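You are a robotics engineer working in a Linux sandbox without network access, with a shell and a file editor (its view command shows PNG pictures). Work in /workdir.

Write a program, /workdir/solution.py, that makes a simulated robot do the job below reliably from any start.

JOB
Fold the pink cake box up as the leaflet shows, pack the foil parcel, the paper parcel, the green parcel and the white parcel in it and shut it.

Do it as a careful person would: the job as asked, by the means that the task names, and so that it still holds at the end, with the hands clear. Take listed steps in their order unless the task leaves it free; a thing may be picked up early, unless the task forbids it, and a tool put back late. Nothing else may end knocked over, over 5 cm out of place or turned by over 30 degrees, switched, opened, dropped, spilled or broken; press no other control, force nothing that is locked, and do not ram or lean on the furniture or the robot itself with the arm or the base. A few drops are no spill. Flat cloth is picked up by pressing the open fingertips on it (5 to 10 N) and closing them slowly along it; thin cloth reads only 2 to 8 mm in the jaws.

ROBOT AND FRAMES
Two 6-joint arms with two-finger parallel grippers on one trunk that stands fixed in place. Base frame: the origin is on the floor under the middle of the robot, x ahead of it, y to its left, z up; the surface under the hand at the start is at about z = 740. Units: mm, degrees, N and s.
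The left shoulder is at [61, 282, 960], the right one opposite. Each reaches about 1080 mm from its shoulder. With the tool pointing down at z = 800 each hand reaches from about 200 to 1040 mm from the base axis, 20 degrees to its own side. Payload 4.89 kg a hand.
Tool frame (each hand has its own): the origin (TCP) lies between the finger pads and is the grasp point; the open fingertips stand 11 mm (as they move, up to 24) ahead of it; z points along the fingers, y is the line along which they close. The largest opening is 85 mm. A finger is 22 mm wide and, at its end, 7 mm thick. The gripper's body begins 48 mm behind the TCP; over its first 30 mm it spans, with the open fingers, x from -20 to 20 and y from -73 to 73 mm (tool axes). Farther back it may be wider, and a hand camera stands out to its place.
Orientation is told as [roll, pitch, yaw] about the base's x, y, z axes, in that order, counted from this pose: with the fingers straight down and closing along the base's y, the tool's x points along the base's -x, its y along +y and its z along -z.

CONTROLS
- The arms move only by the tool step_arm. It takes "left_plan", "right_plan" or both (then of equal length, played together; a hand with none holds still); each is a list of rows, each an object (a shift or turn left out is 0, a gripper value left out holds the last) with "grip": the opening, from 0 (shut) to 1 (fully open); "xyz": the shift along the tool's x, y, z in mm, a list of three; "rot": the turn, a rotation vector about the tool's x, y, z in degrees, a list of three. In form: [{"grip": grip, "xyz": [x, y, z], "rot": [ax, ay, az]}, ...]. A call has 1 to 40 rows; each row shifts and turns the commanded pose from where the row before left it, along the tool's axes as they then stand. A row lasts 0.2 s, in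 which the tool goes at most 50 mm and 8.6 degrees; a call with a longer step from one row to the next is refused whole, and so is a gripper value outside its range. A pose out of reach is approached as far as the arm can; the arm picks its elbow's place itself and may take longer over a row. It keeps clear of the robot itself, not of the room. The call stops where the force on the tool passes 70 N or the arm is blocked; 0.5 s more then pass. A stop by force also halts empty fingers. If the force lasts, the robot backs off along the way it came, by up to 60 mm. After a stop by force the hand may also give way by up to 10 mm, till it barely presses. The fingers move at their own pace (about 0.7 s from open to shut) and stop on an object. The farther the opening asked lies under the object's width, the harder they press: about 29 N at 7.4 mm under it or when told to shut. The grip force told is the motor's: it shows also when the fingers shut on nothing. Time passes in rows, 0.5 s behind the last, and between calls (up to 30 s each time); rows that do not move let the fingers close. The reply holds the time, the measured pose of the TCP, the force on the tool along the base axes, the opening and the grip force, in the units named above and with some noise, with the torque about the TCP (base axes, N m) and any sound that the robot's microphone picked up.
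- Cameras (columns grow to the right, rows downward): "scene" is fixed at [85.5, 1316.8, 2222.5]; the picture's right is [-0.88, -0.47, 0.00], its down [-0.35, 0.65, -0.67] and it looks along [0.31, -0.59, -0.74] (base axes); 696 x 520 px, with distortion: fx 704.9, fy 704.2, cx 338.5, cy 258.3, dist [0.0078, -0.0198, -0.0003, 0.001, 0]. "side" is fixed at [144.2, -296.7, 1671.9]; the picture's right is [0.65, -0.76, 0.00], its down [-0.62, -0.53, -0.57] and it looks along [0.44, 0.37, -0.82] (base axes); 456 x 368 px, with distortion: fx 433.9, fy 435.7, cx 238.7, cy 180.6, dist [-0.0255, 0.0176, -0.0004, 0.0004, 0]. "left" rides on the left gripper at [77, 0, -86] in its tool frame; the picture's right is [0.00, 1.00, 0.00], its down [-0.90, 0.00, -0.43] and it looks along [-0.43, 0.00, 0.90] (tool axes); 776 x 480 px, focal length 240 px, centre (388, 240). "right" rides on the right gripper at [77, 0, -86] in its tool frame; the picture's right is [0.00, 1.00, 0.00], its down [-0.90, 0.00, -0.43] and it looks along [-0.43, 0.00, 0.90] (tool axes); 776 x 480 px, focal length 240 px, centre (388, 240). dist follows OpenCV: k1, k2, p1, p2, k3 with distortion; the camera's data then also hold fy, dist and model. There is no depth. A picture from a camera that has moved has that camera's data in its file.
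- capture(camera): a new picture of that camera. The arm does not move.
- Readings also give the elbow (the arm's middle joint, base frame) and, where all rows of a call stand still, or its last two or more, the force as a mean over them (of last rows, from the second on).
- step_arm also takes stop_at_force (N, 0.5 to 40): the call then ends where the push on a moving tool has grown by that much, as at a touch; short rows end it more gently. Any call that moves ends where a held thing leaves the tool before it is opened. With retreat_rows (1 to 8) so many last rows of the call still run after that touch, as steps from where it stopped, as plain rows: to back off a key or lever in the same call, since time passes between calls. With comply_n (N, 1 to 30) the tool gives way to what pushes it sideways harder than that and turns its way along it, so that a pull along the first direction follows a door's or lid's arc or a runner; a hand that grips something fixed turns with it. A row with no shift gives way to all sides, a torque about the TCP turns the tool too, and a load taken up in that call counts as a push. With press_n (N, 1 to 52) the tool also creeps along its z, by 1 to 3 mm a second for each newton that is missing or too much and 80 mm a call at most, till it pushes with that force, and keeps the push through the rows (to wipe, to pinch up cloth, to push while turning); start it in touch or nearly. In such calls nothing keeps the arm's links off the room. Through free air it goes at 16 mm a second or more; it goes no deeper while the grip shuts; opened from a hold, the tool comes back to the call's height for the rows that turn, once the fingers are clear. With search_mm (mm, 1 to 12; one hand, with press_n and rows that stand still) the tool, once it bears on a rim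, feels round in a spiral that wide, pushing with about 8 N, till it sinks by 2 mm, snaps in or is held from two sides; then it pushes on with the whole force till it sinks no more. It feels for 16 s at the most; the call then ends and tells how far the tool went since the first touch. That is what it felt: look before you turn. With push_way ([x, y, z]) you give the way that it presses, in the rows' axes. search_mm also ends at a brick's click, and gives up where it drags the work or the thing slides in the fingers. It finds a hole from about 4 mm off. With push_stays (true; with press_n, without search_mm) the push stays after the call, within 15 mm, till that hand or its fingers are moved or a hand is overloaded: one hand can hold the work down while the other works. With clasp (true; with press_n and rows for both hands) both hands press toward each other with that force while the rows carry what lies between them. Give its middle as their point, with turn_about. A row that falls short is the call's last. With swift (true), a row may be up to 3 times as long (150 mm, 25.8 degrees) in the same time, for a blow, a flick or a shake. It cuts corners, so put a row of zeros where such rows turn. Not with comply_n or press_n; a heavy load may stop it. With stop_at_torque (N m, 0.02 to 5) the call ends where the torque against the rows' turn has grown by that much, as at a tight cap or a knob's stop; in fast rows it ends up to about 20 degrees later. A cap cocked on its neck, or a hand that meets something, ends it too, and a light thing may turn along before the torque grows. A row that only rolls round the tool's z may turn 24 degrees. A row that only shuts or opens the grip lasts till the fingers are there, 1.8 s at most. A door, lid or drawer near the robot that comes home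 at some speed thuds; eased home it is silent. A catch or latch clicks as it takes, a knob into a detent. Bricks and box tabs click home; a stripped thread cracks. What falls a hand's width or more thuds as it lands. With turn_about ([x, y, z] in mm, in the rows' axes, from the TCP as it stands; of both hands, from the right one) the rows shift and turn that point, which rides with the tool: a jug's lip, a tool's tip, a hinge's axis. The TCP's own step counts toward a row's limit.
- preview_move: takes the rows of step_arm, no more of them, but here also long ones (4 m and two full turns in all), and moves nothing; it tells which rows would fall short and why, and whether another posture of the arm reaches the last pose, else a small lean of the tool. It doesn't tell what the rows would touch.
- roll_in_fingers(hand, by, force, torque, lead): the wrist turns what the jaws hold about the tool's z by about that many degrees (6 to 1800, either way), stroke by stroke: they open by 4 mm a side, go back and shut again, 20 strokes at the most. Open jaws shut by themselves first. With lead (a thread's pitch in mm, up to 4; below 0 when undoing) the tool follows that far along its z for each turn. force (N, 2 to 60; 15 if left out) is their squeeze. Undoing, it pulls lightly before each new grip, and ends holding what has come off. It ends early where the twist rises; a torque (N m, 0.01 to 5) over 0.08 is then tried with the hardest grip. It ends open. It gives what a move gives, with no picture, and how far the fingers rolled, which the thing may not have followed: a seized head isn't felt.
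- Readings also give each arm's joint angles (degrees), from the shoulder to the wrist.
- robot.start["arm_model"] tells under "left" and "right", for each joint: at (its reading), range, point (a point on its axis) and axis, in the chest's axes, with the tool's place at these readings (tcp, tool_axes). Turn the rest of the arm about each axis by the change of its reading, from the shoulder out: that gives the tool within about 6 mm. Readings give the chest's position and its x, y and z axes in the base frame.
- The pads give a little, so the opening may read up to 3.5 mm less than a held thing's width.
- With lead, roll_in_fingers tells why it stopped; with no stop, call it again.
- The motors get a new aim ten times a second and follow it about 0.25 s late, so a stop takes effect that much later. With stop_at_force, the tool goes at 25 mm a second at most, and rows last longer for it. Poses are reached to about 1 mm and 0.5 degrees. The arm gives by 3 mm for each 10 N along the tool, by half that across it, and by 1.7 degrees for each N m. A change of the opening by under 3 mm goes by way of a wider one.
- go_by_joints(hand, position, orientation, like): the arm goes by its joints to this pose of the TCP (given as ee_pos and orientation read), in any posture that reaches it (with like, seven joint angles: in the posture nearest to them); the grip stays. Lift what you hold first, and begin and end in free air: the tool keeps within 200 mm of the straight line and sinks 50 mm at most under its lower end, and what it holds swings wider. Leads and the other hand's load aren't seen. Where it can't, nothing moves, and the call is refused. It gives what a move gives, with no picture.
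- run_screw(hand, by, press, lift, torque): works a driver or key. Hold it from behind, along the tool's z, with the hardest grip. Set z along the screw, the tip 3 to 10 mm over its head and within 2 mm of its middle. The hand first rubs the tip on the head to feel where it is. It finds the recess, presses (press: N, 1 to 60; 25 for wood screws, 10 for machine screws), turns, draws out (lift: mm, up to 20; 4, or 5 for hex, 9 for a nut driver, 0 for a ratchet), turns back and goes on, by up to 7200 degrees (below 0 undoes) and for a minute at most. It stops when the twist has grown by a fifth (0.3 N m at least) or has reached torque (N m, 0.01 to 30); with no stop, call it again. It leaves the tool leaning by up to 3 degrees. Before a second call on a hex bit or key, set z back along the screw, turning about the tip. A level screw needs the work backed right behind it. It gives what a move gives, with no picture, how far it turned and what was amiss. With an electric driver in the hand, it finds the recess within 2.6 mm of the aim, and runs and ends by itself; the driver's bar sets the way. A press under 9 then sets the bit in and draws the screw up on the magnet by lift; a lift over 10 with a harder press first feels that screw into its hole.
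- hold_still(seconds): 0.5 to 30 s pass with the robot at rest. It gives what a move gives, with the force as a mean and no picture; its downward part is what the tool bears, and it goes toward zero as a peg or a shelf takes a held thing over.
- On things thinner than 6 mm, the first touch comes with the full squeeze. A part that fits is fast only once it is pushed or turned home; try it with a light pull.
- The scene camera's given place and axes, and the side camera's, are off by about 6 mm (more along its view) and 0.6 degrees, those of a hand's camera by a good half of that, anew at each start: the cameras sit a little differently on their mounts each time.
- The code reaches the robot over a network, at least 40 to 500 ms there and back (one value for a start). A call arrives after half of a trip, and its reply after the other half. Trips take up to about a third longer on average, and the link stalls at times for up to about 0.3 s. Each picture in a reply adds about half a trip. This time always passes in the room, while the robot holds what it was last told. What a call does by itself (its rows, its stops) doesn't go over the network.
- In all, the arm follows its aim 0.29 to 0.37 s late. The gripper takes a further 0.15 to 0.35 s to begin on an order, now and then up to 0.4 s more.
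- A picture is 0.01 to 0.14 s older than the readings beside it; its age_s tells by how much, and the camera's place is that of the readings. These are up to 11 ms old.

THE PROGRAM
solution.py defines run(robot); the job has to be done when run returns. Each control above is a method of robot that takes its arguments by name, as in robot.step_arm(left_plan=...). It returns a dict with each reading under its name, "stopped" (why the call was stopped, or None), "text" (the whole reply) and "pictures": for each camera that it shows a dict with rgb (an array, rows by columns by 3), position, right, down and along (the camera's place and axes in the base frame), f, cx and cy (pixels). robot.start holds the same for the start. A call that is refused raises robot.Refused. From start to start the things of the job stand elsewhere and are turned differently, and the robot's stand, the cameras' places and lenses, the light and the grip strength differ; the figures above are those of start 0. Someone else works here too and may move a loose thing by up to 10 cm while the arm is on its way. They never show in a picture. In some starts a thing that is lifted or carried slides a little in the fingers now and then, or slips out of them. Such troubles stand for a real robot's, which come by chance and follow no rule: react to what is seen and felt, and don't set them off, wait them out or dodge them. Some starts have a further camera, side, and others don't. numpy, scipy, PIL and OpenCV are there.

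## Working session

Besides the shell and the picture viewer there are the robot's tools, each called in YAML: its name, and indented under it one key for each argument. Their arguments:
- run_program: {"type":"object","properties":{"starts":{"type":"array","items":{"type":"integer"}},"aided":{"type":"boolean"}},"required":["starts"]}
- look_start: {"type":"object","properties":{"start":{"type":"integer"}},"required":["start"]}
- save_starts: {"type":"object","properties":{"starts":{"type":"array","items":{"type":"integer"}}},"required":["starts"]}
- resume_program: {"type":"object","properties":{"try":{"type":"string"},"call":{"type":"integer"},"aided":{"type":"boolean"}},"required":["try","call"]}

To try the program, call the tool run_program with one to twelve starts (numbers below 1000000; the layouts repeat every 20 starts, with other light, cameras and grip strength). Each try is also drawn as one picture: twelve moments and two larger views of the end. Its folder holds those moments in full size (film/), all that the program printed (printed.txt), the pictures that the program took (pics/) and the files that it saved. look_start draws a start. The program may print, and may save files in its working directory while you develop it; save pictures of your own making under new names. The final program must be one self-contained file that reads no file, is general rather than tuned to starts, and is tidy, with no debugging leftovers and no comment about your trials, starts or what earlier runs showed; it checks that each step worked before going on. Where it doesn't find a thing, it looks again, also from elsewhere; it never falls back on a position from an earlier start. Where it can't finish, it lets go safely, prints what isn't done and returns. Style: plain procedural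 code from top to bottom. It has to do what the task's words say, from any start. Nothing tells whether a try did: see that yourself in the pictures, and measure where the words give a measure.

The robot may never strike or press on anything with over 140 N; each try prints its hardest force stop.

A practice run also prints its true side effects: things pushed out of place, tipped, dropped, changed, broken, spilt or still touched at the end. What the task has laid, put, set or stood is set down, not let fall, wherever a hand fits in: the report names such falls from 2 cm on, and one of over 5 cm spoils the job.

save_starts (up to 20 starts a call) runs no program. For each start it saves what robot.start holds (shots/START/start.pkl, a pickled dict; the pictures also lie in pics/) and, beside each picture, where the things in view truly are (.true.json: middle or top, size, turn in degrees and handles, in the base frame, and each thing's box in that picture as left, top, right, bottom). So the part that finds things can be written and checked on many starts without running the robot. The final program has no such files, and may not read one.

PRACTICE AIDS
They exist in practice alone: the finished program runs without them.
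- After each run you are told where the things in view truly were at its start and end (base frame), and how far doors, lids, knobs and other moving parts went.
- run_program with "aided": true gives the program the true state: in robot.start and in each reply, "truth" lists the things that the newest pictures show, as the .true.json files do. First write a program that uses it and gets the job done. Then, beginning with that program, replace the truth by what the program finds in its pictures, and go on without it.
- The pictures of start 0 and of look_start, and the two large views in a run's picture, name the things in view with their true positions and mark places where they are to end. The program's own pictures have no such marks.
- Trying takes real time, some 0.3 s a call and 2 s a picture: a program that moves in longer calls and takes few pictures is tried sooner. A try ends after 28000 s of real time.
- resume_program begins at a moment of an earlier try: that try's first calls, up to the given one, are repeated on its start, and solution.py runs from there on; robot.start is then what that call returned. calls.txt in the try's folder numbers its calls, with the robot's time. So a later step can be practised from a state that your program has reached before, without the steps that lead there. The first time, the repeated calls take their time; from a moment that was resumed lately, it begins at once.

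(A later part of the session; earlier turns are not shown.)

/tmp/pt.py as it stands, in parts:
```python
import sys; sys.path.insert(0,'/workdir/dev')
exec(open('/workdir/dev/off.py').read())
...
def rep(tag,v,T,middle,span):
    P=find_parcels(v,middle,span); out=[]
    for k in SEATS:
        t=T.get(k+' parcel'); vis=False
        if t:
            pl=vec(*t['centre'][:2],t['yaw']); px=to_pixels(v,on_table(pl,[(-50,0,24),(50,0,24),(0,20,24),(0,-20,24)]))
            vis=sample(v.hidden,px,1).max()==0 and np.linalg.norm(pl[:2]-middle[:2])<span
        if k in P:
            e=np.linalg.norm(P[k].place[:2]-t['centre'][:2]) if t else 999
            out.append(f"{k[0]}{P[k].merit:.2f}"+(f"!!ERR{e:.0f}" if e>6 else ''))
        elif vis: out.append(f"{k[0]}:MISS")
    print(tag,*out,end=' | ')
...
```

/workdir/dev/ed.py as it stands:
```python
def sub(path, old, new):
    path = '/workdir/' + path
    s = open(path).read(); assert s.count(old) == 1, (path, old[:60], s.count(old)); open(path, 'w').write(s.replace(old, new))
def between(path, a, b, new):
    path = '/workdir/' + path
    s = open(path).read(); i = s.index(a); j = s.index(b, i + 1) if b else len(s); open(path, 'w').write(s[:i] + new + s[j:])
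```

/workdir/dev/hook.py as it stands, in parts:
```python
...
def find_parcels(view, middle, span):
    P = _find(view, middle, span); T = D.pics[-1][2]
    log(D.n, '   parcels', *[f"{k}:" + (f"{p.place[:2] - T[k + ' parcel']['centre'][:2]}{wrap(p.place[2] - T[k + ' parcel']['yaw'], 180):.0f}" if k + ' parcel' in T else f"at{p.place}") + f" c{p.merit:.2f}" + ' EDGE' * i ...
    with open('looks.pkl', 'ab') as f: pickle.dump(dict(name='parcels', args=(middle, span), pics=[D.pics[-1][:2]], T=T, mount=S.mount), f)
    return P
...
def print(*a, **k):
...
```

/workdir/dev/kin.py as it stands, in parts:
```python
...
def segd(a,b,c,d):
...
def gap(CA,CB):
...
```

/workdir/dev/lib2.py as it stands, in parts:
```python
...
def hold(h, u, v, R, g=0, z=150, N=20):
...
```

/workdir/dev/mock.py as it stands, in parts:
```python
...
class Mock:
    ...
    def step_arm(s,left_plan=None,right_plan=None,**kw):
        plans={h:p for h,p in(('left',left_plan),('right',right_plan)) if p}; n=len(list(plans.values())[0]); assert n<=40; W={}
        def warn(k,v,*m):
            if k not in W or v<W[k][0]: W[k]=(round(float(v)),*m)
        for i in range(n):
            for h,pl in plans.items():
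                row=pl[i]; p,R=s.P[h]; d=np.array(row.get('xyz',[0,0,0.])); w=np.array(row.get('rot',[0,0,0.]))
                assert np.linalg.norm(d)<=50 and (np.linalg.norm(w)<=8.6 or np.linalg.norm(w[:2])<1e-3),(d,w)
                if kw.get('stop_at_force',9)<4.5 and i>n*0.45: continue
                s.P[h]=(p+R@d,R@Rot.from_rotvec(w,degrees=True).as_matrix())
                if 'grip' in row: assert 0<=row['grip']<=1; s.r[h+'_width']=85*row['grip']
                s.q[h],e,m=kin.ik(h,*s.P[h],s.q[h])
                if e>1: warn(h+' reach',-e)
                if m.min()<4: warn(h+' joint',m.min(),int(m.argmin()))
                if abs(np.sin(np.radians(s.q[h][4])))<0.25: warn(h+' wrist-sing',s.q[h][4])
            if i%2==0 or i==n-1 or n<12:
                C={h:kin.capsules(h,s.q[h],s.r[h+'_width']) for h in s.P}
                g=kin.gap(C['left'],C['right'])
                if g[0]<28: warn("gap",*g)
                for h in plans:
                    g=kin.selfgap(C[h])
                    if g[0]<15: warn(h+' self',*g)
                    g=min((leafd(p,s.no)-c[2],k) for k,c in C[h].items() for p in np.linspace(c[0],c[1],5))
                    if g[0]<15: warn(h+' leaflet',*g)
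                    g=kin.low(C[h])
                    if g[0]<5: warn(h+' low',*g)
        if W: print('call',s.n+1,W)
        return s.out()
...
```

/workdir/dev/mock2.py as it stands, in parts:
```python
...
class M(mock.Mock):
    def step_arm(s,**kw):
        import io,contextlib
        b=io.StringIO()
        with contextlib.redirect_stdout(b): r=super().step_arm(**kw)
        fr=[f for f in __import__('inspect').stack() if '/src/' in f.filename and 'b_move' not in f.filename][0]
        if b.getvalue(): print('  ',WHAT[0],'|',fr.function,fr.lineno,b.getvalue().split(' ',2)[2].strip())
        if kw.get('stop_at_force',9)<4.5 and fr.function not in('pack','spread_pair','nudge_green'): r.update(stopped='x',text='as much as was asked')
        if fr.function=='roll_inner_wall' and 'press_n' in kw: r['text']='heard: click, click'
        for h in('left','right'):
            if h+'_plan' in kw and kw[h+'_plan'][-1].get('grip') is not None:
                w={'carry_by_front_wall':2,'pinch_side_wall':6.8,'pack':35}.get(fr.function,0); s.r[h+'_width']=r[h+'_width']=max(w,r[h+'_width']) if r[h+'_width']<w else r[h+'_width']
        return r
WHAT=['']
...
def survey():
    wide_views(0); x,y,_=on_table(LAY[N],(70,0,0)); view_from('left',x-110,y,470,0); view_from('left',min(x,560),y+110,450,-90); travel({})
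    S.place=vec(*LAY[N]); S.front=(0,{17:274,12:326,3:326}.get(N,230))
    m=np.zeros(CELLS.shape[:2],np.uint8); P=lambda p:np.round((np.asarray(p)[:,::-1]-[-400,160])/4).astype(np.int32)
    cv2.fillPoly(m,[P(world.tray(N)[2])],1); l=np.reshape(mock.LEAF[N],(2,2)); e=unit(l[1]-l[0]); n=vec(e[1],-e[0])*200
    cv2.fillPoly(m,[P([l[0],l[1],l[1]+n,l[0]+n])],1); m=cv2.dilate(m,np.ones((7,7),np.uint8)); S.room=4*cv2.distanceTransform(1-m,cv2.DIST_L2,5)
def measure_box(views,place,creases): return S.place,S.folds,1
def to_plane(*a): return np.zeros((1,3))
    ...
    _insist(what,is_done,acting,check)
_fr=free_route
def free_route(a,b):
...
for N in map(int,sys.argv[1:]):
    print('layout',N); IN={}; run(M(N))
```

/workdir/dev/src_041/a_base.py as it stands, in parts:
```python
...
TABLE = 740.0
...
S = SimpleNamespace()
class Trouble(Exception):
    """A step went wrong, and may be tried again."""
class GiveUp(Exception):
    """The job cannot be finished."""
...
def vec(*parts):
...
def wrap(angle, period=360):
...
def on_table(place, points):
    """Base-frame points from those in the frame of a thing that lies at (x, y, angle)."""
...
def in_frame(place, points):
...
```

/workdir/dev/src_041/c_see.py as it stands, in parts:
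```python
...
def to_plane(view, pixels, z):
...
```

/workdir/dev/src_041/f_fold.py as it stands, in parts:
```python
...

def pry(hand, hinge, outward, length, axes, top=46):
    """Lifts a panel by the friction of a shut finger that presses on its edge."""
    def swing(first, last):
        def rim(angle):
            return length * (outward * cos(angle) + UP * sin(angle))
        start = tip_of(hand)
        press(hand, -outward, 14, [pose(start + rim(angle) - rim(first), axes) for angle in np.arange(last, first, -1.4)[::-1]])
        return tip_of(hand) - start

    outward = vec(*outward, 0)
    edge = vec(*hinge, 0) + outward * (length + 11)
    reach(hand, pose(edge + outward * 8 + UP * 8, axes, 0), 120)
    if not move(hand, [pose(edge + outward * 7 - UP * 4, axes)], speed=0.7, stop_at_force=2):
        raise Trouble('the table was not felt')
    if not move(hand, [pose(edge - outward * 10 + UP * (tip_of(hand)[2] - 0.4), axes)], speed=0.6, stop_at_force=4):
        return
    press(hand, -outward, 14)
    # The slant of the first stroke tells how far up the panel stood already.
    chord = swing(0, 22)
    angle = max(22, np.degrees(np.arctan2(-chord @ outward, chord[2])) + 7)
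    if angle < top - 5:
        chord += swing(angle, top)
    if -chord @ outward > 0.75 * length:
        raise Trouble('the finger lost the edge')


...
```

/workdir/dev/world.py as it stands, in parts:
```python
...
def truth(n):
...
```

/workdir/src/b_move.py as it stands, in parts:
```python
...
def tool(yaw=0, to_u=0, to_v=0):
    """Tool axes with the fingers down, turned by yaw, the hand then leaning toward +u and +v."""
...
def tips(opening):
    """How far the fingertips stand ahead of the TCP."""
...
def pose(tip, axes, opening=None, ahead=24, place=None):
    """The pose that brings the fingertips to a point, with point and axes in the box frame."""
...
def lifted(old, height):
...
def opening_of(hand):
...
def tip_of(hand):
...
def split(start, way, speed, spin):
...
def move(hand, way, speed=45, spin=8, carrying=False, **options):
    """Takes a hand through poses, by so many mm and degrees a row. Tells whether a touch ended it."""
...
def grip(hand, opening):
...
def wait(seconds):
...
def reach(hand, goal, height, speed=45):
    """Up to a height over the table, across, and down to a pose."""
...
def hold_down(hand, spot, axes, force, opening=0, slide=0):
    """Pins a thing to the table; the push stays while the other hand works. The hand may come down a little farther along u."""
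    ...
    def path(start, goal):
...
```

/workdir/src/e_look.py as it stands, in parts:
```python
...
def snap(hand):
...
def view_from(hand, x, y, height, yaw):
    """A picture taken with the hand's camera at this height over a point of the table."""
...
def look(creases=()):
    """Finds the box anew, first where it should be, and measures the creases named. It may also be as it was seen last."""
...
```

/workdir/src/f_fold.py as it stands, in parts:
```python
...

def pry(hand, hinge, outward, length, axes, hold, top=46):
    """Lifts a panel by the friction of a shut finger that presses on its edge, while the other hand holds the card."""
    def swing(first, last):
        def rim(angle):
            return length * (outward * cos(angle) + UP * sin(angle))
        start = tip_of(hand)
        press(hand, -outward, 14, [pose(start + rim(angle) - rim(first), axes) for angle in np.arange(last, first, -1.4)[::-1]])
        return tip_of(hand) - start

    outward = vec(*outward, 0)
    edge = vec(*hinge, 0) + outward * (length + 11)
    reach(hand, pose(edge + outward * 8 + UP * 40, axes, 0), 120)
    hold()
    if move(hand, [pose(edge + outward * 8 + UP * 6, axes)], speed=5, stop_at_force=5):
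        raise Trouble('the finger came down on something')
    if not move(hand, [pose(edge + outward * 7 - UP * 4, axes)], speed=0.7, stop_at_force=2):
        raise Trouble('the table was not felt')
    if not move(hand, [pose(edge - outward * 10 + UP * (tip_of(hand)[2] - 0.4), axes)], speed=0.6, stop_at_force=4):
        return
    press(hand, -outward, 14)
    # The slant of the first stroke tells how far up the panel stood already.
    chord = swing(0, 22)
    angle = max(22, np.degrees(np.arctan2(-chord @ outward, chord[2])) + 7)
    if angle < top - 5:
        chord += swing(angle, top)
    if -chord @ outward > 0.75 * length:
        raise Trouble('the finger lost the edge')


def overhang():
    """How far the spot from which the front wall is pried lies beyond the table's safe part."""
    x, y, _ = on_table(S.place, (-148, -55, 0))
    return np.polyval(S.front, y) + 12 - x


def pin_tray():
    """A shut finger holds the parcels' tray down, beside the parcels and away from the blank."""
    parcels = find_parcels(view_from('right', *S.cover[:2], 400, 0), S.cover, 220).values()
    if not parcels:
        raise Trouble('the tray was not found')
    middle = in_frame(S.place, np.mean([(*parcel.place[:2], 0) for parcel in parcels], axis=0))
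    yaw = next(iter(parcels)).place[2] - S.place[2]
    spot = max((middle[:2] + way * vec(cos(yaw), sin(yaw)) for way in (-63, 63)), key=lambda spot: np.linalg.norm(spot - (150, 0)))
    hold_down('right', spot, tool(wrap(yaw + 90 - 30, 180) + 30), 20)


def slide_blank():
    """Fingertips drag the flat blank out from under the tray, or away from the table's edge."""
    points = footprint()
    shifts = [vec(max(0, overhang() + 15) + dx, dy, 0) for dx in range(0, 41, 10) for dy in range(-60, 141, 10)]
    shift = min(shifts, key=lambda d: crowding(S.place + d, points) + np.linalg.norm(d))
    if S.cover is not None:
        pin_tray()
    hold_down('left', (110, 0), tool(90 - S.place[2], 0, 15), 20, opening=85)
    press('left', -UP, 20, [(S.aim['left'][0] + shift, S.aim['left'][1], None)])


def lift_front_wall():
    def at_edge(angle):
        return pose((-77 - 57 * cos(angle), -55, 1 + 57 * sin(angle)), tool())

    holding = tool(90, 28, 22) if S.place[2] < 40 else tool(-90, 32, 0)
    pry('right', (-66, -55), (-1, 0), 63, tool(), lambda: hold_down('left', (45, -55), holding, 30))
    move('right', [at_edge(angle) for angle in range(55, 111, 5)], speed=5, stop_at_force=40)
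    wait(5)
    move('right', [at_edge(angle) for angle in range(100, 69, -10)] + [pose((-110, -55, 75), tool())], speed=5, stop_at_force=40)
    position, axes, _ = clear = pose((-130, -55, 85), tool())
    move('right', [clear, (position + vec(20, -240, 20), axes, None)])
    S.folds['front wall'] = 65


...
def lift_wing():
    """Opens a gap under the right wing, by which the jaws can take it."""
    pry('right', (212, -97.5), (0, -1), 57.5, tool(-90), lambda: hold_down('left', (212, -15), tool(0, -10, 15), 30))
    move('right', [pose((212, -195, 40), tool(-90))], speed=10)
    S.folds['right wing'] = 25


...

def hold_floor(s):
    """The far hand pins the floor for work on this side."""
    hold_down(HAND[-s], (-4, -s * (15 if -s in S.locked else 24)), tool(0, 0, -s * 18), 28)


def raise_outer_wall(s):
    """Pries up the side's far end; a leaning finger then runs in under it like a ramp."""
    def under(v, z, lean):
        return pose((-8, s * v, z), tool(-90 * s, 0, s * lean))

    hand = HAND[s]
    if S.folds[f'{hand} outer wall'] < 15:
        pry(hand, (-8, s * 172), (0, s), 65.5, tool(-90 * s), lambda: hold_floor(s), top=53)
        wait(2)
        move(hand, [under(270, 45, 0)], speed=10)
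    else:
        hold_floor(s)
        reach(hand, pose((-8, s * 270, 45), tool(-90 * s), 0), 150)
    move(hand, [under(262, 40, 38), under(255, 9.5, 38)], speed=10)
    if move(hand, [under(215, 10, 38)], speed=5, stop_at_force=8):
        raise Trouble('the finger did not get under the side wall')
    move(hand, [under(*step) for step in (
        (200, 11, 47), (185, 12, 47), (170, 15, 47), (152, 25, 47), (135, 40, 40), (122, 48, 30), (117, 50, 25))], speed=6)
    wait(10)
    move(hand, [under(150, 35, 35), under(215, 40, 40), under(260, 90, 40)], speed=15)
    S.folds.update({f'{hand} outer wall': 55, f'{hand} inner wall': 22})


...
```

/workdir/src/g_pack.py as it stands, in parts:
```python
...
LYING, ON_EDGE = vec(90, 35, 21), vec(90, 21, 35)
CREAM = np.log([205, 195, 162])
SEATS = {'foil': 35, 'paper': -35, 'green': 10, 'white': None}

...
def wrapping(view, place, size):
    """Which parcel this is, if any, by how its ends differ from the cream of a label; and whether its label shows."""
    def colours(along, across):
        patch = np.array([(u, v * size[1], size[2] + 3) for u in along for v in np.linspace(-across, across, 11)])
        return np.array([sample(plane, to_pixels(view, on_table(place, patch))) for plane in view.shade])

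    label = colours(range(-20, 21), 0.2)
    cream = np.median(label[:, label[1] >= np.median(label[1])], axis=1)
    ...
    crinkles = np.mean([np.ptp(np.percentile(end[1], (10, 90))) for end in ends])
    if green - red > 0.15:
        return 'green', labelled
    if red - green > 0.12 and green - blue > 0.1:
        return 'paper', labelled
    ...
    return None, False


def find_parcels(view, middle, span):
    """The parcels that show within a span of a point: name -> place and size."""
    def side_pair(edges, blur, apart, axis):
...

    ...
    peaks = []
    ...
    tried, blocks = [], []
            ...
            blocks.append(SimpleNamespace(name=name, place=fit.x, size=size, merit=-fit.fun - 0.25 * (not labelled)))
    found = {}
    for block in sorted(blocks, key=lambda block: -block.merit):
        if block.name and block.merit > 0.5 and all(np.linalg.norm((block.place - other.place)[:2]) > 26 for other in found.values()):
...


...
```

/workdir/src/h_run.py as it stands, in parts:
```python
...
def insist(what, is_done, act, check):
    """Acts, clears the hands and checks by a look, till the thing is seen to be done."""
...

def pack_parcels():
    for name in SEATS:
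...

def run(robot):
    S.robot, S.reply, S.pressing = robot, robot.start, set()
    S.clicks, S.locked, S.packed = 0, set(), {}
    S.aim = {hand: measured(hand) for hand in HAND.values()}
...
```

View /workdir/pics/t.png

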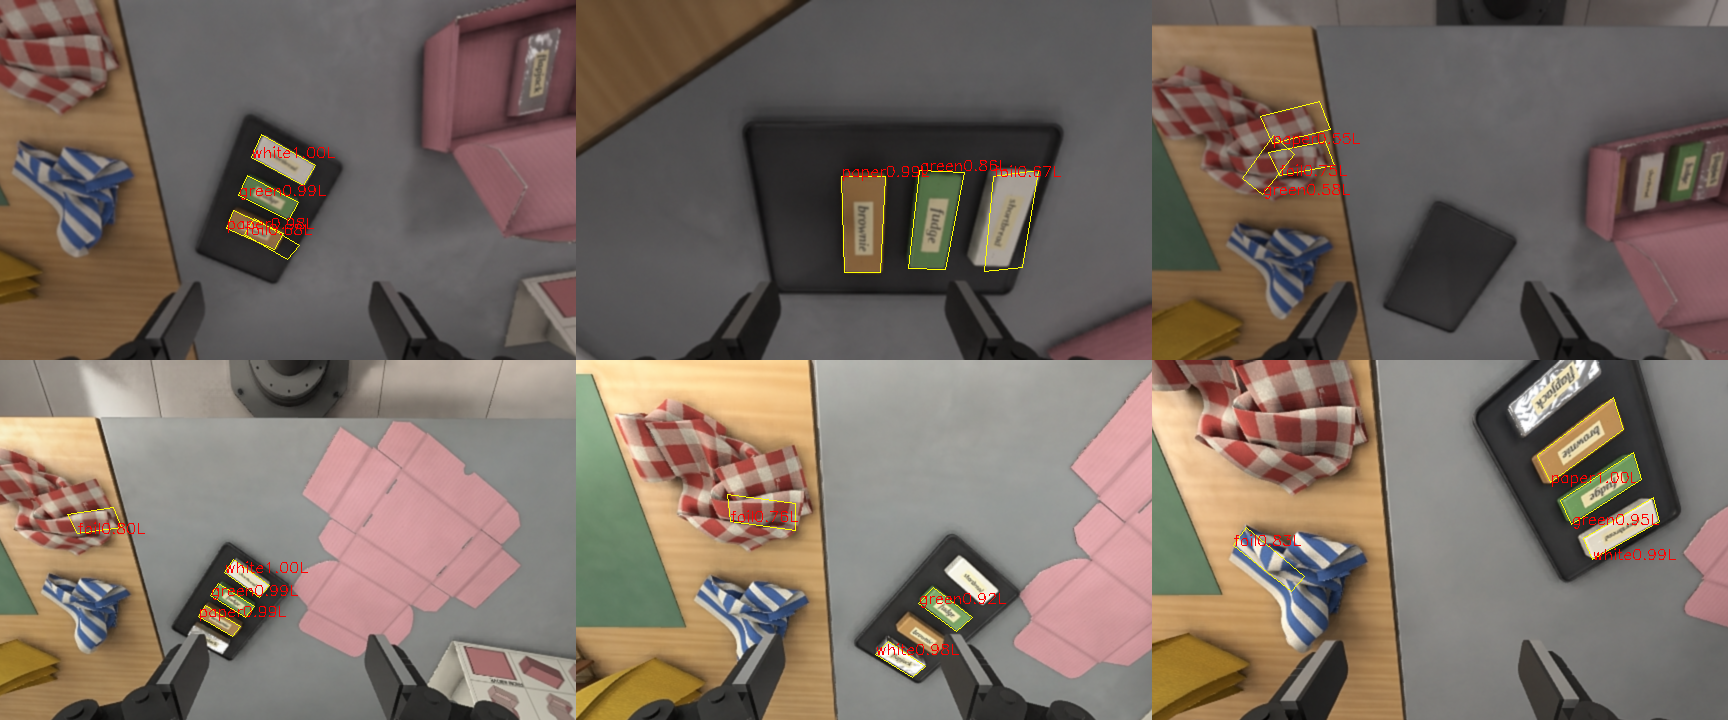

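```bash
cd /workdir && python3 - <<'E'
import sys; sys.path.insert(0,'/workdir/dev')
from ed import *
sub('src/g_pack.py',"SEATS = {'foil': 35, 'paper': -35, 'green': 10, 'white': None}","ALIKE = {'foil': 'white', 'white': 'foil'}")
sub('src/g_pack.py','''    if green - red > 0.15:
        return 'green', labelled
''','''    hues = np.diff(np.hstack(ends), axis=0)
    if np.ptp(np.percentile(hues, (15, 85), axis=1), axis=0).max() > 0.16 or abs(np.median(ends[0]) - np.median(ends[1])) > 0.6:
        return None, False
    if green - red > 0.15:
        return 'green', labelled
''')
sub('src/g_pack.py','"""The parcels that show within a span of a point: name -> place and size."""','"""The parcels that show within a span of a point, the clearest first."""')
between('src/g_pack.py','    found = {}\n',None,'''    found = []
    for block in sorted(blocks, key=lambda block: -block.merit):
        if block.name and block.merit > 0.5 and all(apart(block, other) > 26 for other in found):
            found.append(block)
    return found


def apart(parcel, other):
    return np.linalg.norm((parcel.place - other.place)[:2])


def spot_in_box(parcel):
    """Its u, v and angle."""
    return np.r_[in_frame(S.place, (*parcel.place[:2], 0))[:2], wrap(parcel.place[2] - S.place[2], 180)]


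def look_into_box():
    """Notes the box's place and the spots of the parcels in it."""
    look(['lid'])
    x, y, _ = on_table(S.place, (-10, 0, 0))
    spots = map(spot_in_box, find_parcels(view_from('right', x, y, 310, S.place[2]), S.place, 110))
    S.packed = [spot for spot in spots if abs(spot[0]) < 55 and abs(spot[1]) < 90]


def packed_between(low, high):
    return [spot for spot in S.packed if low < spot[1] < high]


def over_parcel(parcel, height, opening=None):
    return vec(*parcel.place[:2], TABLE + height + 22), tool(wrap(parcel.place[2] - 30, 180) + 30), opening


def hover_over(name, stowed):
    """Finds a parcel, other than those stowed, and holds the open hand over it till a close picture shows it lying there.

    Foil can glare so that it passes for white."""
    def find(view, middle, span):
        loose = [parcel for parcel in find_parcels(view, middle, span) if all(np.linalg.norm((spot_in_box(parcel) - spot)[:2]) > 15 for spot in stowed)]
        return [parcel for wanted in (name, ALIKE.get(name)) for parcel in loose if parcel.name == wanted]

    beside = on_table(S.place, (0, -120, 0))
    for x, y, yaw in ((530, -150, 0), (560, -260, 90), (*beside[:2], 90), (400, -200, 0), (640, -120, 0)):
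        view = view_from('right', x, y, 400, yaw)
        parcels = find(view, to_plane(view, vec(388, 165)[None], TABLE)[0], 270)
        for _ in range(3):
            if parcels:
                earlier = parcels[0]
                reach('right', over_parcel(earlier, 110, 85), 200)
                parcels = sorted(find(snap('right'), earlier.place, 120), key=lambda parcel: apart(parcel, earlier))
                if parcels and apart(parcels[0], earlier) < 15:
                    return parcels[0]
    raise Trouble(f'the {name} parcel was not found')


def lower_to(lowest):
    """Tells whether the parcel in the jaws came all the way down."""
    move('right', [lowest], speed=1.5, stop_at_force=3, carrying=True)
    return tip_of('right')[2] < 20


def release(width):
    grip('right', width + 5)
    move('right', [lifted(S.aim['right'], 140)], speed=20)


def pack(name, seat, stowed):
    """Carries a parcel in over the front part of the side wall, clear of the lid's wing, and sets it down at v = seat."""
    def in_box(u, v, height):
        return pose((u, v, height), tool(), ahead=22)

    parcel = hover_over(name, stowed)
    width = parcel.size[1]
    move('right', [over_parcel(parcel, 45, width + 16)], speed=20)
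    if move('right', [over_parcel(parcel, 8)], speed=5, stop_at_force=4) and tip_of('right')[2] > 16:
        raise Trouble('the fingers came down on something')
    grip('right', width - 5)
    if abs(opening_of('right') - width) > 3:
        release(width + 11)
        raise Trouble('the parcel is not between the fingers')
    try:
        move('right', [over_parcel(parcel, 45)], speed=10, carrying=True)
        way = [over_parcel(parcel, 95), in_box(-12, -170, 95), in_box(-5, seat, 93), in_box(2, seat, 38)]
        move('right', way, speed=30, carrying=True)
        if not lower_to(in_box(4, seat, 0)):
            raise Trouble('the parcel came down on something')
    except Trouble:
        if abs(opening_of('right') - width) < 3:
            reach('right', over_parcel(parcel, 30), 110, speed=25)
            lower_to(over_parcel(parcel, 0))
            release(width)
        raise
    release(width)


def finger_into_box(u, v):
    reach('right', pose((u, v, 35), tool(), 0), 140, speed=25)
    if move('right', [pose((u, v, 6), tool())], speed=5, stop_at_force=4):
        raise Trouble('the fingers came down on something')


def spread_pair():
    """Opening fingers push the first two parcels out to the side walls."""
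    u, v, _ = np.mean(S.packed, axis=0) if len(S.packed) == 2 else (4, 0, 0)
    finger_into_box(u, v)
    move('right', [pose((u, v * (1 - opening / 85), 6), tool(), opening, tips(opening)) for opening in range(5, 86, 5)])
    move('right', [pose((u, 0, 12), tool(), 76, 14), pose((u, 0, 130), tool())], speed=20)


def nudge_third():
    """A shut finger pushes the third parcel up to the first, to make room for the last."""
    u, v, _ = packed_between(-50, 27)[0]
    finger_into_box(u, v - 33)
    move('right', [pose((u, 10, 6), tool())], speed=3, stop_at_force=8)
    move('right', [pose((u, 4, 10), tool()), pose((u, 4, 140), tool())], speed=20)
''')
between('src/h_run.py','def pack_parcels','def run(','''def stow(name, seat):
    stowed = S.packed
    insist(f'pack the {name} parcel', lambda: any(abs(spot[2]) < 20 for spot in packed_between(seat - 18, seat + 18)),
           lambda: pack(name, seat, stowed), look_into_box)


def pack_parcels():
    """Each parcel is set down near the middle, where the jaws have room, and then pushed aside."""
    stow('foil', 35)
    stow('paper', -35)
    insist('make room in the box', lambda: not packed_between(-62, 62), spread_pair, look_into_box)
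    stow('green', 8)
    insist('make room in the box', lambda: not packed_between(-50, 27), nudge_third, look_into_box)
    stow('white', -19)


''')
sub('src/h_run.py',"S.clicks, S.locked, S.packed = 0, set(), {}","S.clicks, S.locked, S.packed = 0, set(), []")
sub('src/f_fold.py',"S.cover, 220).values()","S.cover, 220)")
sub('src/f_fold.py',"next(iter(parcels)).place[2]","parcels[0].place[2]")
sub('dev/hook.py',"for k, p in P.items()])","for p in P for k in [p.name]])")
E
sed -i 's/P=find_parcels(v,middle,span); out=\[\]/PP=find_parcels(v,middle,span); P={p.name:p for p in PP[::-1]}; out=["dup"]*(len(PP)-len(P))/; s/for k in SEATS:/for k in ("foil","paper","green","white"):/; s/if e>6/if e>9/' /tmp/pt.py
python3 /tmp/pt.py 041_start5 > /tmp/o1 & python3 /tmp/pt.py shots 041_start{0,8,10,12,13,17,18} > /tmp/o2; wait; cat /tmp/o1; echo; cat /tmp/o2
```

```text
041_start5 p0.99 g0.98 w1.00 | 305 f0.95 p0.99 g0.99 w1.00 | 307 f0.99 p0.99 g0.68 | 322 f0.95 | 324 p0.98 g0.99 w1.00 | 326 f0.67!!ERR349 p0.99 g0.86 | 341 f0.95 p0.80 | 352 f0.93 p0.86 | 354 p:MISS g0.99 w1.00 | 356 g0.89 w0.96 | 371 f0.94 p0.86 g0.70 | 373 p:MISS w1.00 | 375 w1.00 | 377 f0.88 p0.78 g0.82 | 379 f0.87 p0.77 g0.75 | 394 f0.94 p0.85 g0.71 | 396 p:MISS w1.00 | 398 w1.00 | 400 f0.88 p0.79 g0.82 | 402 f0.82 p0.75 g0.69 | 404 f0.53!!ERR676 w1.00 | 406 w1.00 | 413 f0.95 p0.85 g0.75 | 424 f0.95 p0.85 g0.82 | 426 p:MISS w1.00 | 428 w0.90 | 443 f0.95 p0.80 g0.83 w0.93 | 445 p:MISS | 447 | 449 f0.90 p0.84 g0.85 w0.93 | 451 | 453 | 460 f0.95 p0.80 g0.83 w0.95 | 462 p:MISS | 464 | 466 f0.90 p0.84 g0.85 w0.93 | 468 p:MISS g0.55!!ERR639 | 470 | 477 f0.95 p0.80 g0.85 w0.96 | 479 p:MISS | 481 | 483 f0.90 p0.84 g0.82 w0.93 | 485 | 487 | 494 f0.95 p0.80 g0.85 w0.96 | 
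s0 f0.97 p0.98 g0.99 w1.00 | s1 f0.99 p0.99 g1.00 w1.00 | s2 g0.95 w0.99 | s3 f0.88 p0.99 g0.98 w1.00 | s4 f0.78 p1.00 g0.96 w1.00 | s5 f0.97 p0.99 g0.96 w0.99 | s6 f0.89 p1.00 g1.00 w1.00 | s7 f1.00 p1.00 g0.99 w1.00 | s8 f1.00 p1.00 g0.98 w0.99 | s9 f1.00 p1.00 g0.95 w0.97 | s10 f0.99 p0.99 g0.97 w0.96 | s11 f0.80 p0.98 g0.99 w1.00 | s12 dup f:MISS g0.92 w0.98!!ERR185 | s13 f0.61 p1.00 g0.97 w1.00 | s14 f0.99 p1.00 g1.00 w1.00 | s15 | s16 f1.00 p0.99 g0.97 w1.00 | s17 p1.00 g0.95 w0.99 | s18 f0.99 p1.00 g0.90 w0.99 | s19 f1.00 p1.00 g1.00 w1.00 | 041_start0 f1.00 p1.00 g0.98 w0.99 | 041_start8 f0.99 p1.00 g0.98 w1.00 | 041_start10 f1.00 p1.00 g0.99 w0.75 | 041_start12 p0.99 g0.99 w1.00 | 041_start13 f1.00 p1.00 g0.97 w1.00 | 041_start17 f0.97 p0.99 g0.92 w0.99 | 041_start18 f1.00 p1.00 g0.97 w1.00 | 
```

```bash
cd /workdir && python3 - <<'E'
import sys; sys.path.insert(0,'/workdir/dev')
from ed import *
sub('src/g_pack.py',"finger_into_box(u, v - 33)","finger_into_box(u, v - 35)")
sub('src/g_pack.py',"if parcels and apart(parcels[0], earlier) < 15:","if parcels and apart(parcels[0], earlier) < 15 and parcels[0].merit > 0.6:")
sub('src/g_pack.py','''    beside = on_table(S.place, (0, -120, 0))
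    for x, y, yaw in ((530, -150, 0), (560, -260, 90), (*beside[:2], 90), (400, -200, 0), (640, -120, 0)):
''','''    lookouts = [(530, -150, 0), (560, -260, 90), (400, -200, 0), (640, -120, 0)]
    lookouts.insert(0 if len(S.packed) > len(stowed) else 2, (*on_table(S.place, (0, -70, 0))[:2], 90))
    for x, y, yaw in lookouts:
''')
# mock
open('dev/kin.py','a').write('''
MARGIN=dict(base=30,shoulder=35,upper=37,elbow=55,fore=32,w1=25,w2=12,w3=12)
def gap2(CA,CB):
    return min((segd(a[0],a[1],b[0],b[1])-a[2]-b[2]-max(MARGIN.get(n,6),MARGIN.get(m,6)),n,m) for n,a in CA.items() for m,b in CB.items()
               if np.linalg.norm(a[0]+a[1]-b[0]-b[1])/2<(np.linalg.norm(a[0]-a[1])+np.linalg.norm(b[0]-b[1]))/2+260 or n==m=='body')
''')
sub('dev/mock.py',"g=kin.gap(C['left'],C['right'])\n                if g[0]<28","g=kin.gap2(C['left'],C['right'])\n                if g[0]<8")
sub('dev/mock.py',"if i%2==0 or i==n-1 or n<12:","if i%2==0 or i==n-1 or max(np.linalg.norm(pl[i]['xyz']) for pl in plans.values())>20:")
sub('dev/mock.py',"if g[0]<15: warn(h+' self',*g)","if g[0]<40: warn(h+' self',*g)\n                    wx=min(min(C[h][k][0][0],C[h][k][1][0]) for k in('w1','w2','w3'))\n                    if wx<220: warn(h+' wristx',wx)")
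s=open('dev/mock2.py').read()
a=s.index('def measure_box'); b=s.index('_fr=free_route')
s=s[:a]+'''    S.cover=on_table(S.place,(230,-120,0)) if N==13 and not SLID else None
    if SLID: S.place=S.place+SLID[0]
def measure_box(views,place,folds,creases): return S.place,S.folds,1
def pink_covered(*a): return 1
def to_plane(*a): return np.zeros((1,3))
_press=press
def press(hand,d,f,way=None,**k):
    if WHAT[0].startswith('slide') and way: SLID.append(way[0][0]-S.aim[hand][0]); print('   slide',SLID[0])
    _press(hand,d,f,way,**k)
def find_parcels(view,middle,span):
    T=world.truth(N)
    if span==110: return [SimpleNamespace(place=np.r_[on_table(S.place,(4,v,0))[:2],S.place[2]]) for k,v in IN.items()]
    return [SimpleNamespace(name=k,merit=1,place=vec(*T[k+' parcel']['centre'][:2],T[k+' parcel']['yaw']),size=LYING) for k in SEATS if k not in IN]
SEATS=dict(foil=35,paper=-35,green=8,white=-19)
_insist=insist
def insist(what,is_done,act,check):
    WHAT[0]=what
    if what==os.environ.get('UNTIL'): raise GiveUp('until')
    def acting():
        act()
        if what.startswith('pack'): k=what.split()[2]; IN[k]=SEATS[k]
        if act is spread_pair: IN.update(foil=74,paper=-74)
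        if act is nudge_third: IN.update(green=37)
    _insist(what,is_done,acting,check)
'''+s[b:]
s=s.replace("IN={}; run","IN={}; SLID=[]; run").replace("{17:274,12:326,3:326}","{17:278,12:326,3:326,0:378}").replace("'carry_by_front_wall':2,","'carry_by_front_wall':2,'lift_lid':2,").replace("not in('pack','spread_pair','nudge_green')","not in('pack','finger_into_box')")
open('dev/mock2.py','w').write(s)
sub('dev/mock.py',"and i>n*0.45: continue","and i>n*0.6: continue")
E
(UNTIL='fold in the left ears' timeout 550 python3 dev/mock2.py 0 1 2 3 4 5 6 7 8 9 > /tmp/m1 2>&1 & UNTIL='fold in the left ears' timeout 550 python3 dev/mock2.py 10 11 12 13 14 15 16 17 18 19 > /tmp/m2 2>&1; wait); cat /tmp/m1 /tmp/m2 | grep -v 'route\|until' | cut -c1-200
```

```text
layout 0
layout 1
layout 2
   lift the front wall | pry 16 {'gap': (-43, 'shoulder', 'cam')}
   lift the front wall | <lambda> 67 {'gap': (-25, 'shoulder', 'cam')}
   lift the front wall | lift_front_wall 72 {'gap': (7, 'upper', 'w3')}
layout 3
   fold the back wall | view_from 12 {'left wristx': (210,)}
layout 4
layout 5
layout 6
layout 7
   fold the back wall | view_from 12 {'left wristx': (213,)}
layout 8
layout 9
layout 10
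   fold the back wall | view_from 12 {'left wristx': (211,)}
layout 11
   lift the front wall | pry 16 {'gap': (-34, 'shoulder', 'cam')}
   lift the front wall | <lambda> 67 {'gap': (-16, 'shoulder', 'cam')}
   lift the front wall | lift_front_wall 72 {'gap': (7, 'upper', 'w2')}
layout 12
   lift the front wall | pry 16 {'gap': (-1, 'shoulder', 'cam')}
   lift the front wall | lift_front_wall 72 {'gap': (8, 'upper', 'w1')}
layout 13
   slide [ 0. 80.  0.]
   lift the front wall | pry 16 {'gap': (-52, 'shoulder', 'cam'), 'right wristx': (212,)}
   lift the front wall | <lambda> 67 {'gap': (-31, 'shoulder', 'cam')}
   lift the front wall | pry 18 {'right wristx': (212,)}
   lift the front wall | pry 20 {'right wristx': (212,)}
   lift the front wall | pry 22 {'right wristx': (213,)}
   lift the front wall | pry 24 {'right wristx': (220,)}
   lift the front wall | swing 11 {'right wristx': (220,)}
   lift the front wall | lift_front_wall 72 {'gap': (8, 'upper', 'w3'), 'right wristx': (217,)}
   lift the front wall | view_from 12 {'right wristx': (217,)}
layout 14
   lift the front wall | pry 16 {'gap': (-36, 'shoulder', 'cam')}
   lift the front wall | <lambda> 67 {'gap': (-17, 'shoulder', 'cam')}
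layout 15
   lift the front wall | pry 16 {'gap': (-29, 'shoulder', 'cam')}
   lift the front wall | <lambda> 67 {'gap': (-13, 'shoulder', 'cam')}
layout 16
layout 17
   slide [53.  0.  0.]
layout 18
layout 19
```

```bash
cd /workdir && python3 - <<'E'
import sys; sys.path.insert(0,'/workdir/dev')
from ed import *
sub('src/f_fold.py','''def pry(hand, hinge, outward, length, axes, hold, top=46):
    """Lifts a panel by the friction of a shut finger that presses on its edge, while the other hand holds the card."""''','''def pry(hand, hinge, outward, length, axes, top=46):
    """Lifts a panel by the friction of a shut finger that presses on its edge."""''')
sub('src/f_fold.py','''UP * 40, axes, 0), 120)
    hold()
''','''UP * 35, axes, 0), 85)
''')
between('src/f_fold.py',"    holding = tool(90, 28, 22)","    S.folds['front wall'] = 65",'''    # The right hand comes and goes low, under the left arm.
    position, axes, _ = pose((-140, -55, 70), tool())
    aside = position + vec(30, -240, 0), axes, 0
    hold_down('left', (45, -55), tool(90, 28, 22) if S.place[2] < 40 else tool(-90, 32, 0), 30)
    move('right', [aside])
    try:
        pry('right', (-66, -55), (-1, 0), 63, tool())
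        move('right', [at_edge(angle) for angle in range(55, 111, 5)], speed=5, stop_at_force=40)
        wait(5)
        move('right', [at_edge(angle) for angle in range(100, 69, -10)] + [pose((-110, -55, 75), tool())], speed=5, stop_at_force=40)
    finally:
        move('right', [lifted(S.aim['right'], 90), pose((-130, -55, 78), tool()), aside])
''')
sub('src/f_fold.py',"    pry('right', (212, -97.5), (0, -1), 57.5, tool(-90), lambda: hold_down('left', (212, -15), tool(0, -10, 15), 30))","    hold_down('left', (212, -15), tool(0, -10, 15), 30)\n    pry('right', (212, -97.5), (0, -1), 57.5, tool(-90))")
sub('src/f_fold.py','''    if S.folds[f'{hand} outer wall'] < 15:
        pry(hand, (-8, s * 172), (0, s), 65.5, tool(-90 * s), lambda: hold_floor(s), top=53)
''','''    hold_floor(s)
    if S.folds[f'{hand} outer wall'] < 15:
        pry(hand, (-8, s * 172), (0, s), 65.5, tool(-90 * s), top=53)
''')
sub('src/f_fold.py','''    else:
        hold_floor(s)
''','''    else:
''')
E
(UNTIL='fold in the left ears' timeout 550 python3 dev/mock2.py 0 1 2 3 4 5 6 7 8 9 > /tmp/m1 2>&1 & UNTIL='fold in the left ears' timeout 550 python3 dev/mock2.py 10 11 12 13 14 15 16 17 18 19 > /tmp/m2 2>&1; wait); cat /tmp/m1 /tmp/m2 | grep -v 'route\|until' | cut -c1-200
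```

```text
layout 0
layout 1
layout 2
   lift the front wall | pry 16 {'gap': (5, 'upper', 'w3')}
layout 3
   fold the back wall | view_from 12 {'left wristx': (210,)}
layout 4
layout 5
layout 6
layout 7
   fold the back wall | view_from 12 {'left wristx': (213,)}
layout 8
layout 9
layout 10
   fold the back wall | view_from 12 {'left wristx': (211,)}
layout 11
   lift the front wall | pry 16 {'gap': (5, 'upper', 'w2')}
layout 12
layout 13
   slide [ 0. 80.  0.]
   lift the front wall | lift_front_wall 69 {'right wristx': (219,)}
   lift the front wall | pry 16 {'right wristx': (212,), 'gap': (7, 'upper', 'w3')}
   lift the front wall | pry 17 {'right wristx': (212,)}
   lift the front wall | pry 19 {'right wristx': (212,)}
   lift the front wall | pry 21 {'right wristx': (213,)}
   lift the front wall | pry 23 {'right wristx': (220,)}
   lift the front wall | swing 11 {'right wristx': (220,)}
   lift the front wall | lift_front_wall 76 {'right wristx': (219,)}
   lift the front wall | view_from 12 {'right wristx': (219,)}
layout 14
layout 15
layout 16
layout 17
   slide [53.  0.  0.]
layout 18
layout 19
```

```bash
cd /workdir && python3 - <<'E'
import sys; sys.path.insert(0,'/workdir/dev')
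from ed import *
between('src/f_fold.py','def overhang(','def pin_tray','''def overhang(least=0):
    """How far the spot from which the front wall is pried lies beyond the table's safe part, or short of a least x."""
    x, y, _ = on_table(S.place, (-148, -55, 0))
    return max(np.polyval(S.front, y) + 12, least) - x


''')
sub('src/f_fold.py',"overhang() + 15","overhang(280) + 15")
E
(timeout 570 python3 dev/mock2.py 13 0 9 2 12 10 > /tmp/m1 2>&1 & timeout 570 python3 dev/mock2.py 17 14 15 3 7 11 > /tmp/m2 2>&1; wait); cat /tmp/m1 /tmp/m2 | grep -v 'route\|until' | cut -c1-160
```

```text
layout 13
   slide [26. 70.  0.]
   fold in the left ears | fold_ear 177 {'left wristx': (195,)}
   fold in the left ears | fold_ear 178 {'left wristx': (202,)}
   fold in the left ears | fold_ear 179 {'left wristx': (211,)}
   move the box to where the hands can work on it | insist 14 {'left wristx': (208,)}
   move the box to where the hands can work on it | view_from 12 {'left wristx': (182,)}
   fold the right wing | insist 14 {'left wristx': (208,)}
   fold the right wing | view_from 12 {'left wristx': (182,)}
   fold the left wing | insist 14 {'right wristx': (206,)}
   fold the left wing | view_from 12 {'right wristx': (165,)}
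   fold the tuck flap | insist 14 {'right wristx': (206,)}
   fold the tuck flap | view_from 12 {'right wristx': (165,)}
While trying to pack the foil parcel: the parcel came down on something
While trying to pack the foil parcel: the parcel came down on something
While trying to pack the foil parcel: the parcel came down on something
While trying to pack the foil parcel: the parcel came down on something
Not done, nor what follows it: pack the foil parcel
layout 0
   fold in the left ears | fold_ear 177 {'left wristx': (195,)}
   fold in the left ears | fold_ear 178 {'left wristx': (202,)}
   fold in the left ears | fold_ear 179 {'left wristx': (211,)}
   move the box to where the hands can work on it | insist 14 {'left wristx': (216,)}
   move the box to where the hands can work on it | view_from 12 {'left wristx': (190,)}
   fold the right wing | insist 14 {'left wristx': (216,)}
   fold the right wing | view_from 12 {'left wristx': (190,)}
   fold the left wing | insist 14 {'right wristx': (213,)}
   fold the left wing | view_from 12 {'right wristx': (172,)}
   fold the tuck flap | insist 14 {'right wristx': (213,)}
   fold the tuck flap | view_from 12 {'right wristx': (172,)}
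While trying to pack the foil parcel: the parcel came down on something
While trying to pack the foil parcel: the parcel came down on something
While trying to pack the foil parcel: the parcel came down on something
While trying to pack the foil parcel: the parcel came down on something
Not done, nor what follows it: pack the foil parcel
layout 9
   fold in the left ears | fold_ear 177 {'left wristx': (195,)}
   fold in the left ears | fold_ear 178 {'left wristx': (202,)}
   fold in the left ears | fold_ear 179 {'left wristx': (211,)}
   fold in the left ears | fold_ear 177 {'left leaflet': (10, 'cam')}
   move the box to where the hands can work on it | insist 14 {'left wristx': (208,)}
   move the box to where the hands can work on it | view_from 12 {'left wristx': (182,)}
   fold the right wing | insist 14 {'left wristx': (208,)}
   fold the right wing | view_from 12 {'left wristx': (182,)}
   fold the left wing | insist 14 {'right wristx': (206,)}
   fold the left wing | view_from 12 {'right wristx': (165,)}
   fold the tuck flap | insist 14 {'right wristx': (206,)}
   fold the tuck flap | view_from 12 {'right wristx': (165,)}
While trying to pack the foil parcel: the parcel came down on something
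While trying to pack the foil parcel: the parcel came down on something
While trying to pack the foil parcel: the parcel came down on something
While trying to pack the foil parcel: the parcel came down on something
Not done, nor what follows it: pack the foil parcel
layout 2
   lift the front wall | pry 16 {'gap': (5, 'upper', 'w3')}
   fold in the left ears | fold_ear 177 {'left wristx': (195,)}
   fold in the left ears | fold_ear 178 {'left wristx': (202,)}
   fold in the left ears | fold_ear 179 {'left wristx': (211,)}
   move the box to where the hands can work on it | insist 14 {'left wristx': (208,)}
   move the box to where the hands can work on it | view_from 12 {'left wristx': (182,)}
   fold the right wing | insist 14 {'left wristx': (208,)}
   fold the right wing | view_from 12 {'left wristx': (182,)}
   fold the left wing | insist 14 {'right wristx': (206,)}
   fold the left wing | view_from 12 {'right wristx': (165,)}
   fold the tuck flap | insist 14 {'right wristx': (206,)}
   fold the tuck flap | view_from 12 {'right wristx': (165,)}
While trying to pack the foil parcel: the parcel came down on something
While trying to pack the foil parcel: the parcel came down on something
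While trying to pack the foil parcel: the parcel came down on something
While trying to pack the foil parcel: the parcel came down on something
Not done, nor what follows it: pack the foil parcel
layout 12
   fold in the left ears | fold_ear 177 {'left wristx': (195,)}
   fold in the left ears | fold_ear 178 {'left wristx': (202,)}
   fold in the left ears | fold_ear 179 {'left wristx': (211,)}
   move the box to where the hands can work on it | insist 14 {'left wristx': (208,)}
   move the box to where the hands can work on it | view_from 12 {'left wristx': (182,)}
   fold the right wing | insist 14 {'left wristx': (208,)}
   fold the right wing | view_from 12 {'left wristx': (182,)}
   fold the left wing | insist 14 {'right wristx': (206,)}
   fold the left wing | view_from 12 {'right wristx': (165,)}
   fold the tuck flap | insist 14 {'right wristx': (206,)}
   fold the tuck flap | view_from 12 {'right wristx': (165,)}
While trying to pack the foil parcel: the parcel came down on something
While trying to pack the foil parcel: the parcel came down on something
While trying to pack the foil parcel: the parcel came down on something
While trying to pack the foil parcel: the parcel came down on something
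Not done, nor what follows it: pack the foil parcel
layout 10
   fold the back wall | view_from 12 {'left wristx': (211,)}
   fold in the left ears | fold_ear 177 {'left wristx': (210,)}
   move the box to where the hands can work on it | insist 14 {'left wristx': (208,)}
   move the box to where the hands can work on it | view_from 12 {'left wristx': (182,)}
   fold the right wing | insist 14 {'left wristx': (208,)}
   fold the right wing | view_from 12 {'left wristx': (182,)}
   fold the left wing | insist 14 {'right wristx': (206,)}
   fold the left wing | view_from 12 {'right wristx': (165,)}
   fold the tuck flap | insist 14 {'right wristx': (206,)}
   fold the tuck flap | view_from 12 {'right wristx': (165,)}
While trying to pack the foil parcel: the parcel came down on something
While trying to pack the foil parcel: the parcel came down on something
While trying to pack the foil parcel: the parcel came down on something
While trying to pack the foil parcel: the parcel came down on something
Not done, nor what follows it: pack the foil parcel
layout 17
   slide [53.  0.  0.]
   fold in the left ears | fold_ear 177 {'left wristx': (195,)}
   fold in the left ears | fold_ear 178 {'left wristx': (202,)}
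   fold in the left ears | fold_ear 179 {'left wristx': (211,)}
   move the box to where the hands can work on it | insist 14 {'left wristx': (208,)}
   move the box to where the hands can work on it | view_from 12 {'left wristx': (182,)}
   fold the right wing | insist 14 {'left wristx': (208,)}
   fold the right wing | view_from 12 {'left wristx': (182,)}
   fold the left wing | insist 14 {'right wristx': (206,)}
   fold the left wing | view_from 12 {'right wristx': (165,)}
   fold the tuck flap | insist 14 {'right wristx': (206,)}
   fold the tuck flap | view_from 12 {'right wristx': (165,)}
While trying to pack the foil parcel: the parcel came down on something
While trying to pack the foil parcel: the parcel came down on something
While trying to pack the foil parcel: the parcel came down on something
While trying to pack the foil parcel: the parcel came down on something
Not done, nor what follows it: pack the foil parcel
layout 14
   fold in the left ears | fold_ear 177 {'left wristx': (170,)}
   fold in the left ears | fold_ear 178 {'left wristx': (173,)}
   fold in the left ears | fold_ear 179 {'left wristx': (184,)}
   fold in the left ears | fold_ear 178 {'left leaflet': (13, 'cam')}
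   move the box to where the hands can work on it | insist 14 {'left wristx': (208,)}
   move the box to where the hands can work on it | view_from 12 {'left wristx': (182,)}
   fold the right wing | insist 14 {'left wristx': (208,)}
   fold the right wing | view_from 12 {'left wristx': (182,)}
   fold the left wing | insist 14 {'right wristx': (206,)}
   fold the left wing | view_from 12 {'right wristx': (165,)}
   fold the tuck flap | insist 14 {'right wristx': (206,)}
   fold the tuck flap | view_from 12 {'right wristx': (165,)}
While trying to pack the foil parcel: the parcel came down on something
While trying to pack the foil parcel: the parcel came down on something
While trying to pack the foil parcel: the parcel came down on something
While trying to pack the foil parcel: the parcel came down on something
Not done, nor what follows it: pack the foil parcel
layout 15
   fold in the left ears | fold_ear 177 {'left wristx': (195,)}
   fold in the left ears | fold_ear 178 {'left wristx': (202,)}
   fold in the left ears | fold_ear 179 {'left wristx': (211,)}
   fold in the left ears | fold_ear 177 {'left leaflet': (9, 'cam')}
   fold in the left ears | fold_ear 178 {'left leaflet': (9, 'cam')}
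   move the box to where the hands can work on it | insist 14 {'left wristx': (208,)}
   move the box to where the hands can work on it | view_from 12 {'left wristx': (182,)}
   fold the right wing | insist 14 {'left wristx': (208,)}
   fold the right wing | view_from 12 {'left wristx': (182,)}
   fold the left wing | insist 14 {'right wristx': (206,)}
   fold the left wing | view_from 12 {'right wristx': (165,)}
   fold the tuck flap | insist 14 {'right wristx': (206,)}
   fold the tuck flap | view_from 12 {'right wristx': (165,)}
While trying to pack the foil parcel: the parcel came down on something
While trying to pack the foil parcel: the parcel came down on something
While trying to pack the foil parcel: the parcel came down on something
While trying to pack the foil parcel: the parcel came down on something
Not done, nor what follows it: pack the foil parcel
layout 3
   fold the back wall | view_from 12 {'left wristx': (210,)}
   fold in the left ears | fold_ear 177 {'left wristx': (195,)}
   fold in the left ears | fold_ear 178 {'left wristx': (202,)}
   fold in the left ears | fold_ear 179 {'left wristx': (211,)}
   move the box to where the hands can work on it | insist 14 {'left wristx': (208,)}
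   move the box to where the hands can work on it | view_from 12 {'left wristx': (182,)}
   fold the right wing | insist 14 {'left wristx': (208,)}
   fold the right wing | view_from 12 {'left wristx': (182,)}
   fold the left wing | insist 14 {'right wristx': (206,)}
   fold the left wing | view_from 12 {'right wristx': (165,)}
   fold the tuck flap | insist 14 {'right wristx': (206,)}
   fold the tuck flap | view_from 12 {'right wristx': (165,)}
While trying to pack the foil parcel: the parcel came down on something
While trying to pack the foil parcel: the parcel came down on something
While trying to pack the foil parcel: the parcel came down on something
While trying to pack the foil parcel: the parcel came down on something
Not done, nor what follows it: pack the foil parcel
layout 7
   fold the back wall | view_from 12 {'left wristx': (213,)}
   fold in the left ears | fold_ear 177 {'left wristx': (195,)}
   fold in the left ears | fold_ear 178 {'left wristx': (203,)}
   fold in the left ears | fold_ear 179 {'left wristx': (211,)}
   move the box to where the hands can work on it | insist 14 {'left wristx': (208,)}
   move the box to where the hands can work on it | view_from 12 {'left wristx': (182,)}
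   fold the right wing | insist 14 {'left wristx': (208,)}
   fold the right wing | view_from 12 {'left wristx': (182,)}
   fold the left wing | insist 14 {'right wristx': (206,)}
   fold the left wing | view_from 12 {'right wristx': (165,)}
   fold the tuck flap | insist 14 {'right wristx': (206,)}
   fold the tuck flap | view_from 12 {'right wristx': (165,)}
While trying to pack the foil parcel: the parcel came down on something
While trying to pack the foil parcel: the parcel came down on something
While trying to pack the foil parcel: the parcel came down on something
While trying to pack the foil parcel: the parcel came down on something
Not done, nor what follows it: pack the foil parcel
layout 11
   lift the front wall | pry 16 {'gap': (5, 'upper', 'w2')}
   fold in the left ears | fold_ear 177 {'left wristx': (195,)}
   fold in the left ears | fold_ear 178 {'left wristx': (202,)}
   fold in the left ears | fold_ear 179 {'left wristx': (211,)}
   move the box to where the hands can work on it | insist 14 {'left wristx': (208,)}
   move the box to where the hands can work on it | view_from 12 {'left wristx': (182,)}
   fold the right wing | insist 14 {'left wristx': (208,)}
   fold the right wing | view_from 12 {'left wristx': (182,)}
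   fold the left wing | insist 14 {'right wristx': (206,)}
   fold the left wing | view_from 12 {'right wristx': (165,)}
   fold the tuck flap | insist 14 {'right wristx': (206,)}
   fold the tuck flap | view_from 12 {'right wristx': (165,)}
While trying to pack the foil parcel: the parcel came down on something
While trying to pack the foil parcel: the parcel came down on something
While trying to pack the foil parcel: the parcel came down on something
While trying to pack the foil parcel: the parcel came down on something
Not done, nor what follows it: pack the foil parcel
```

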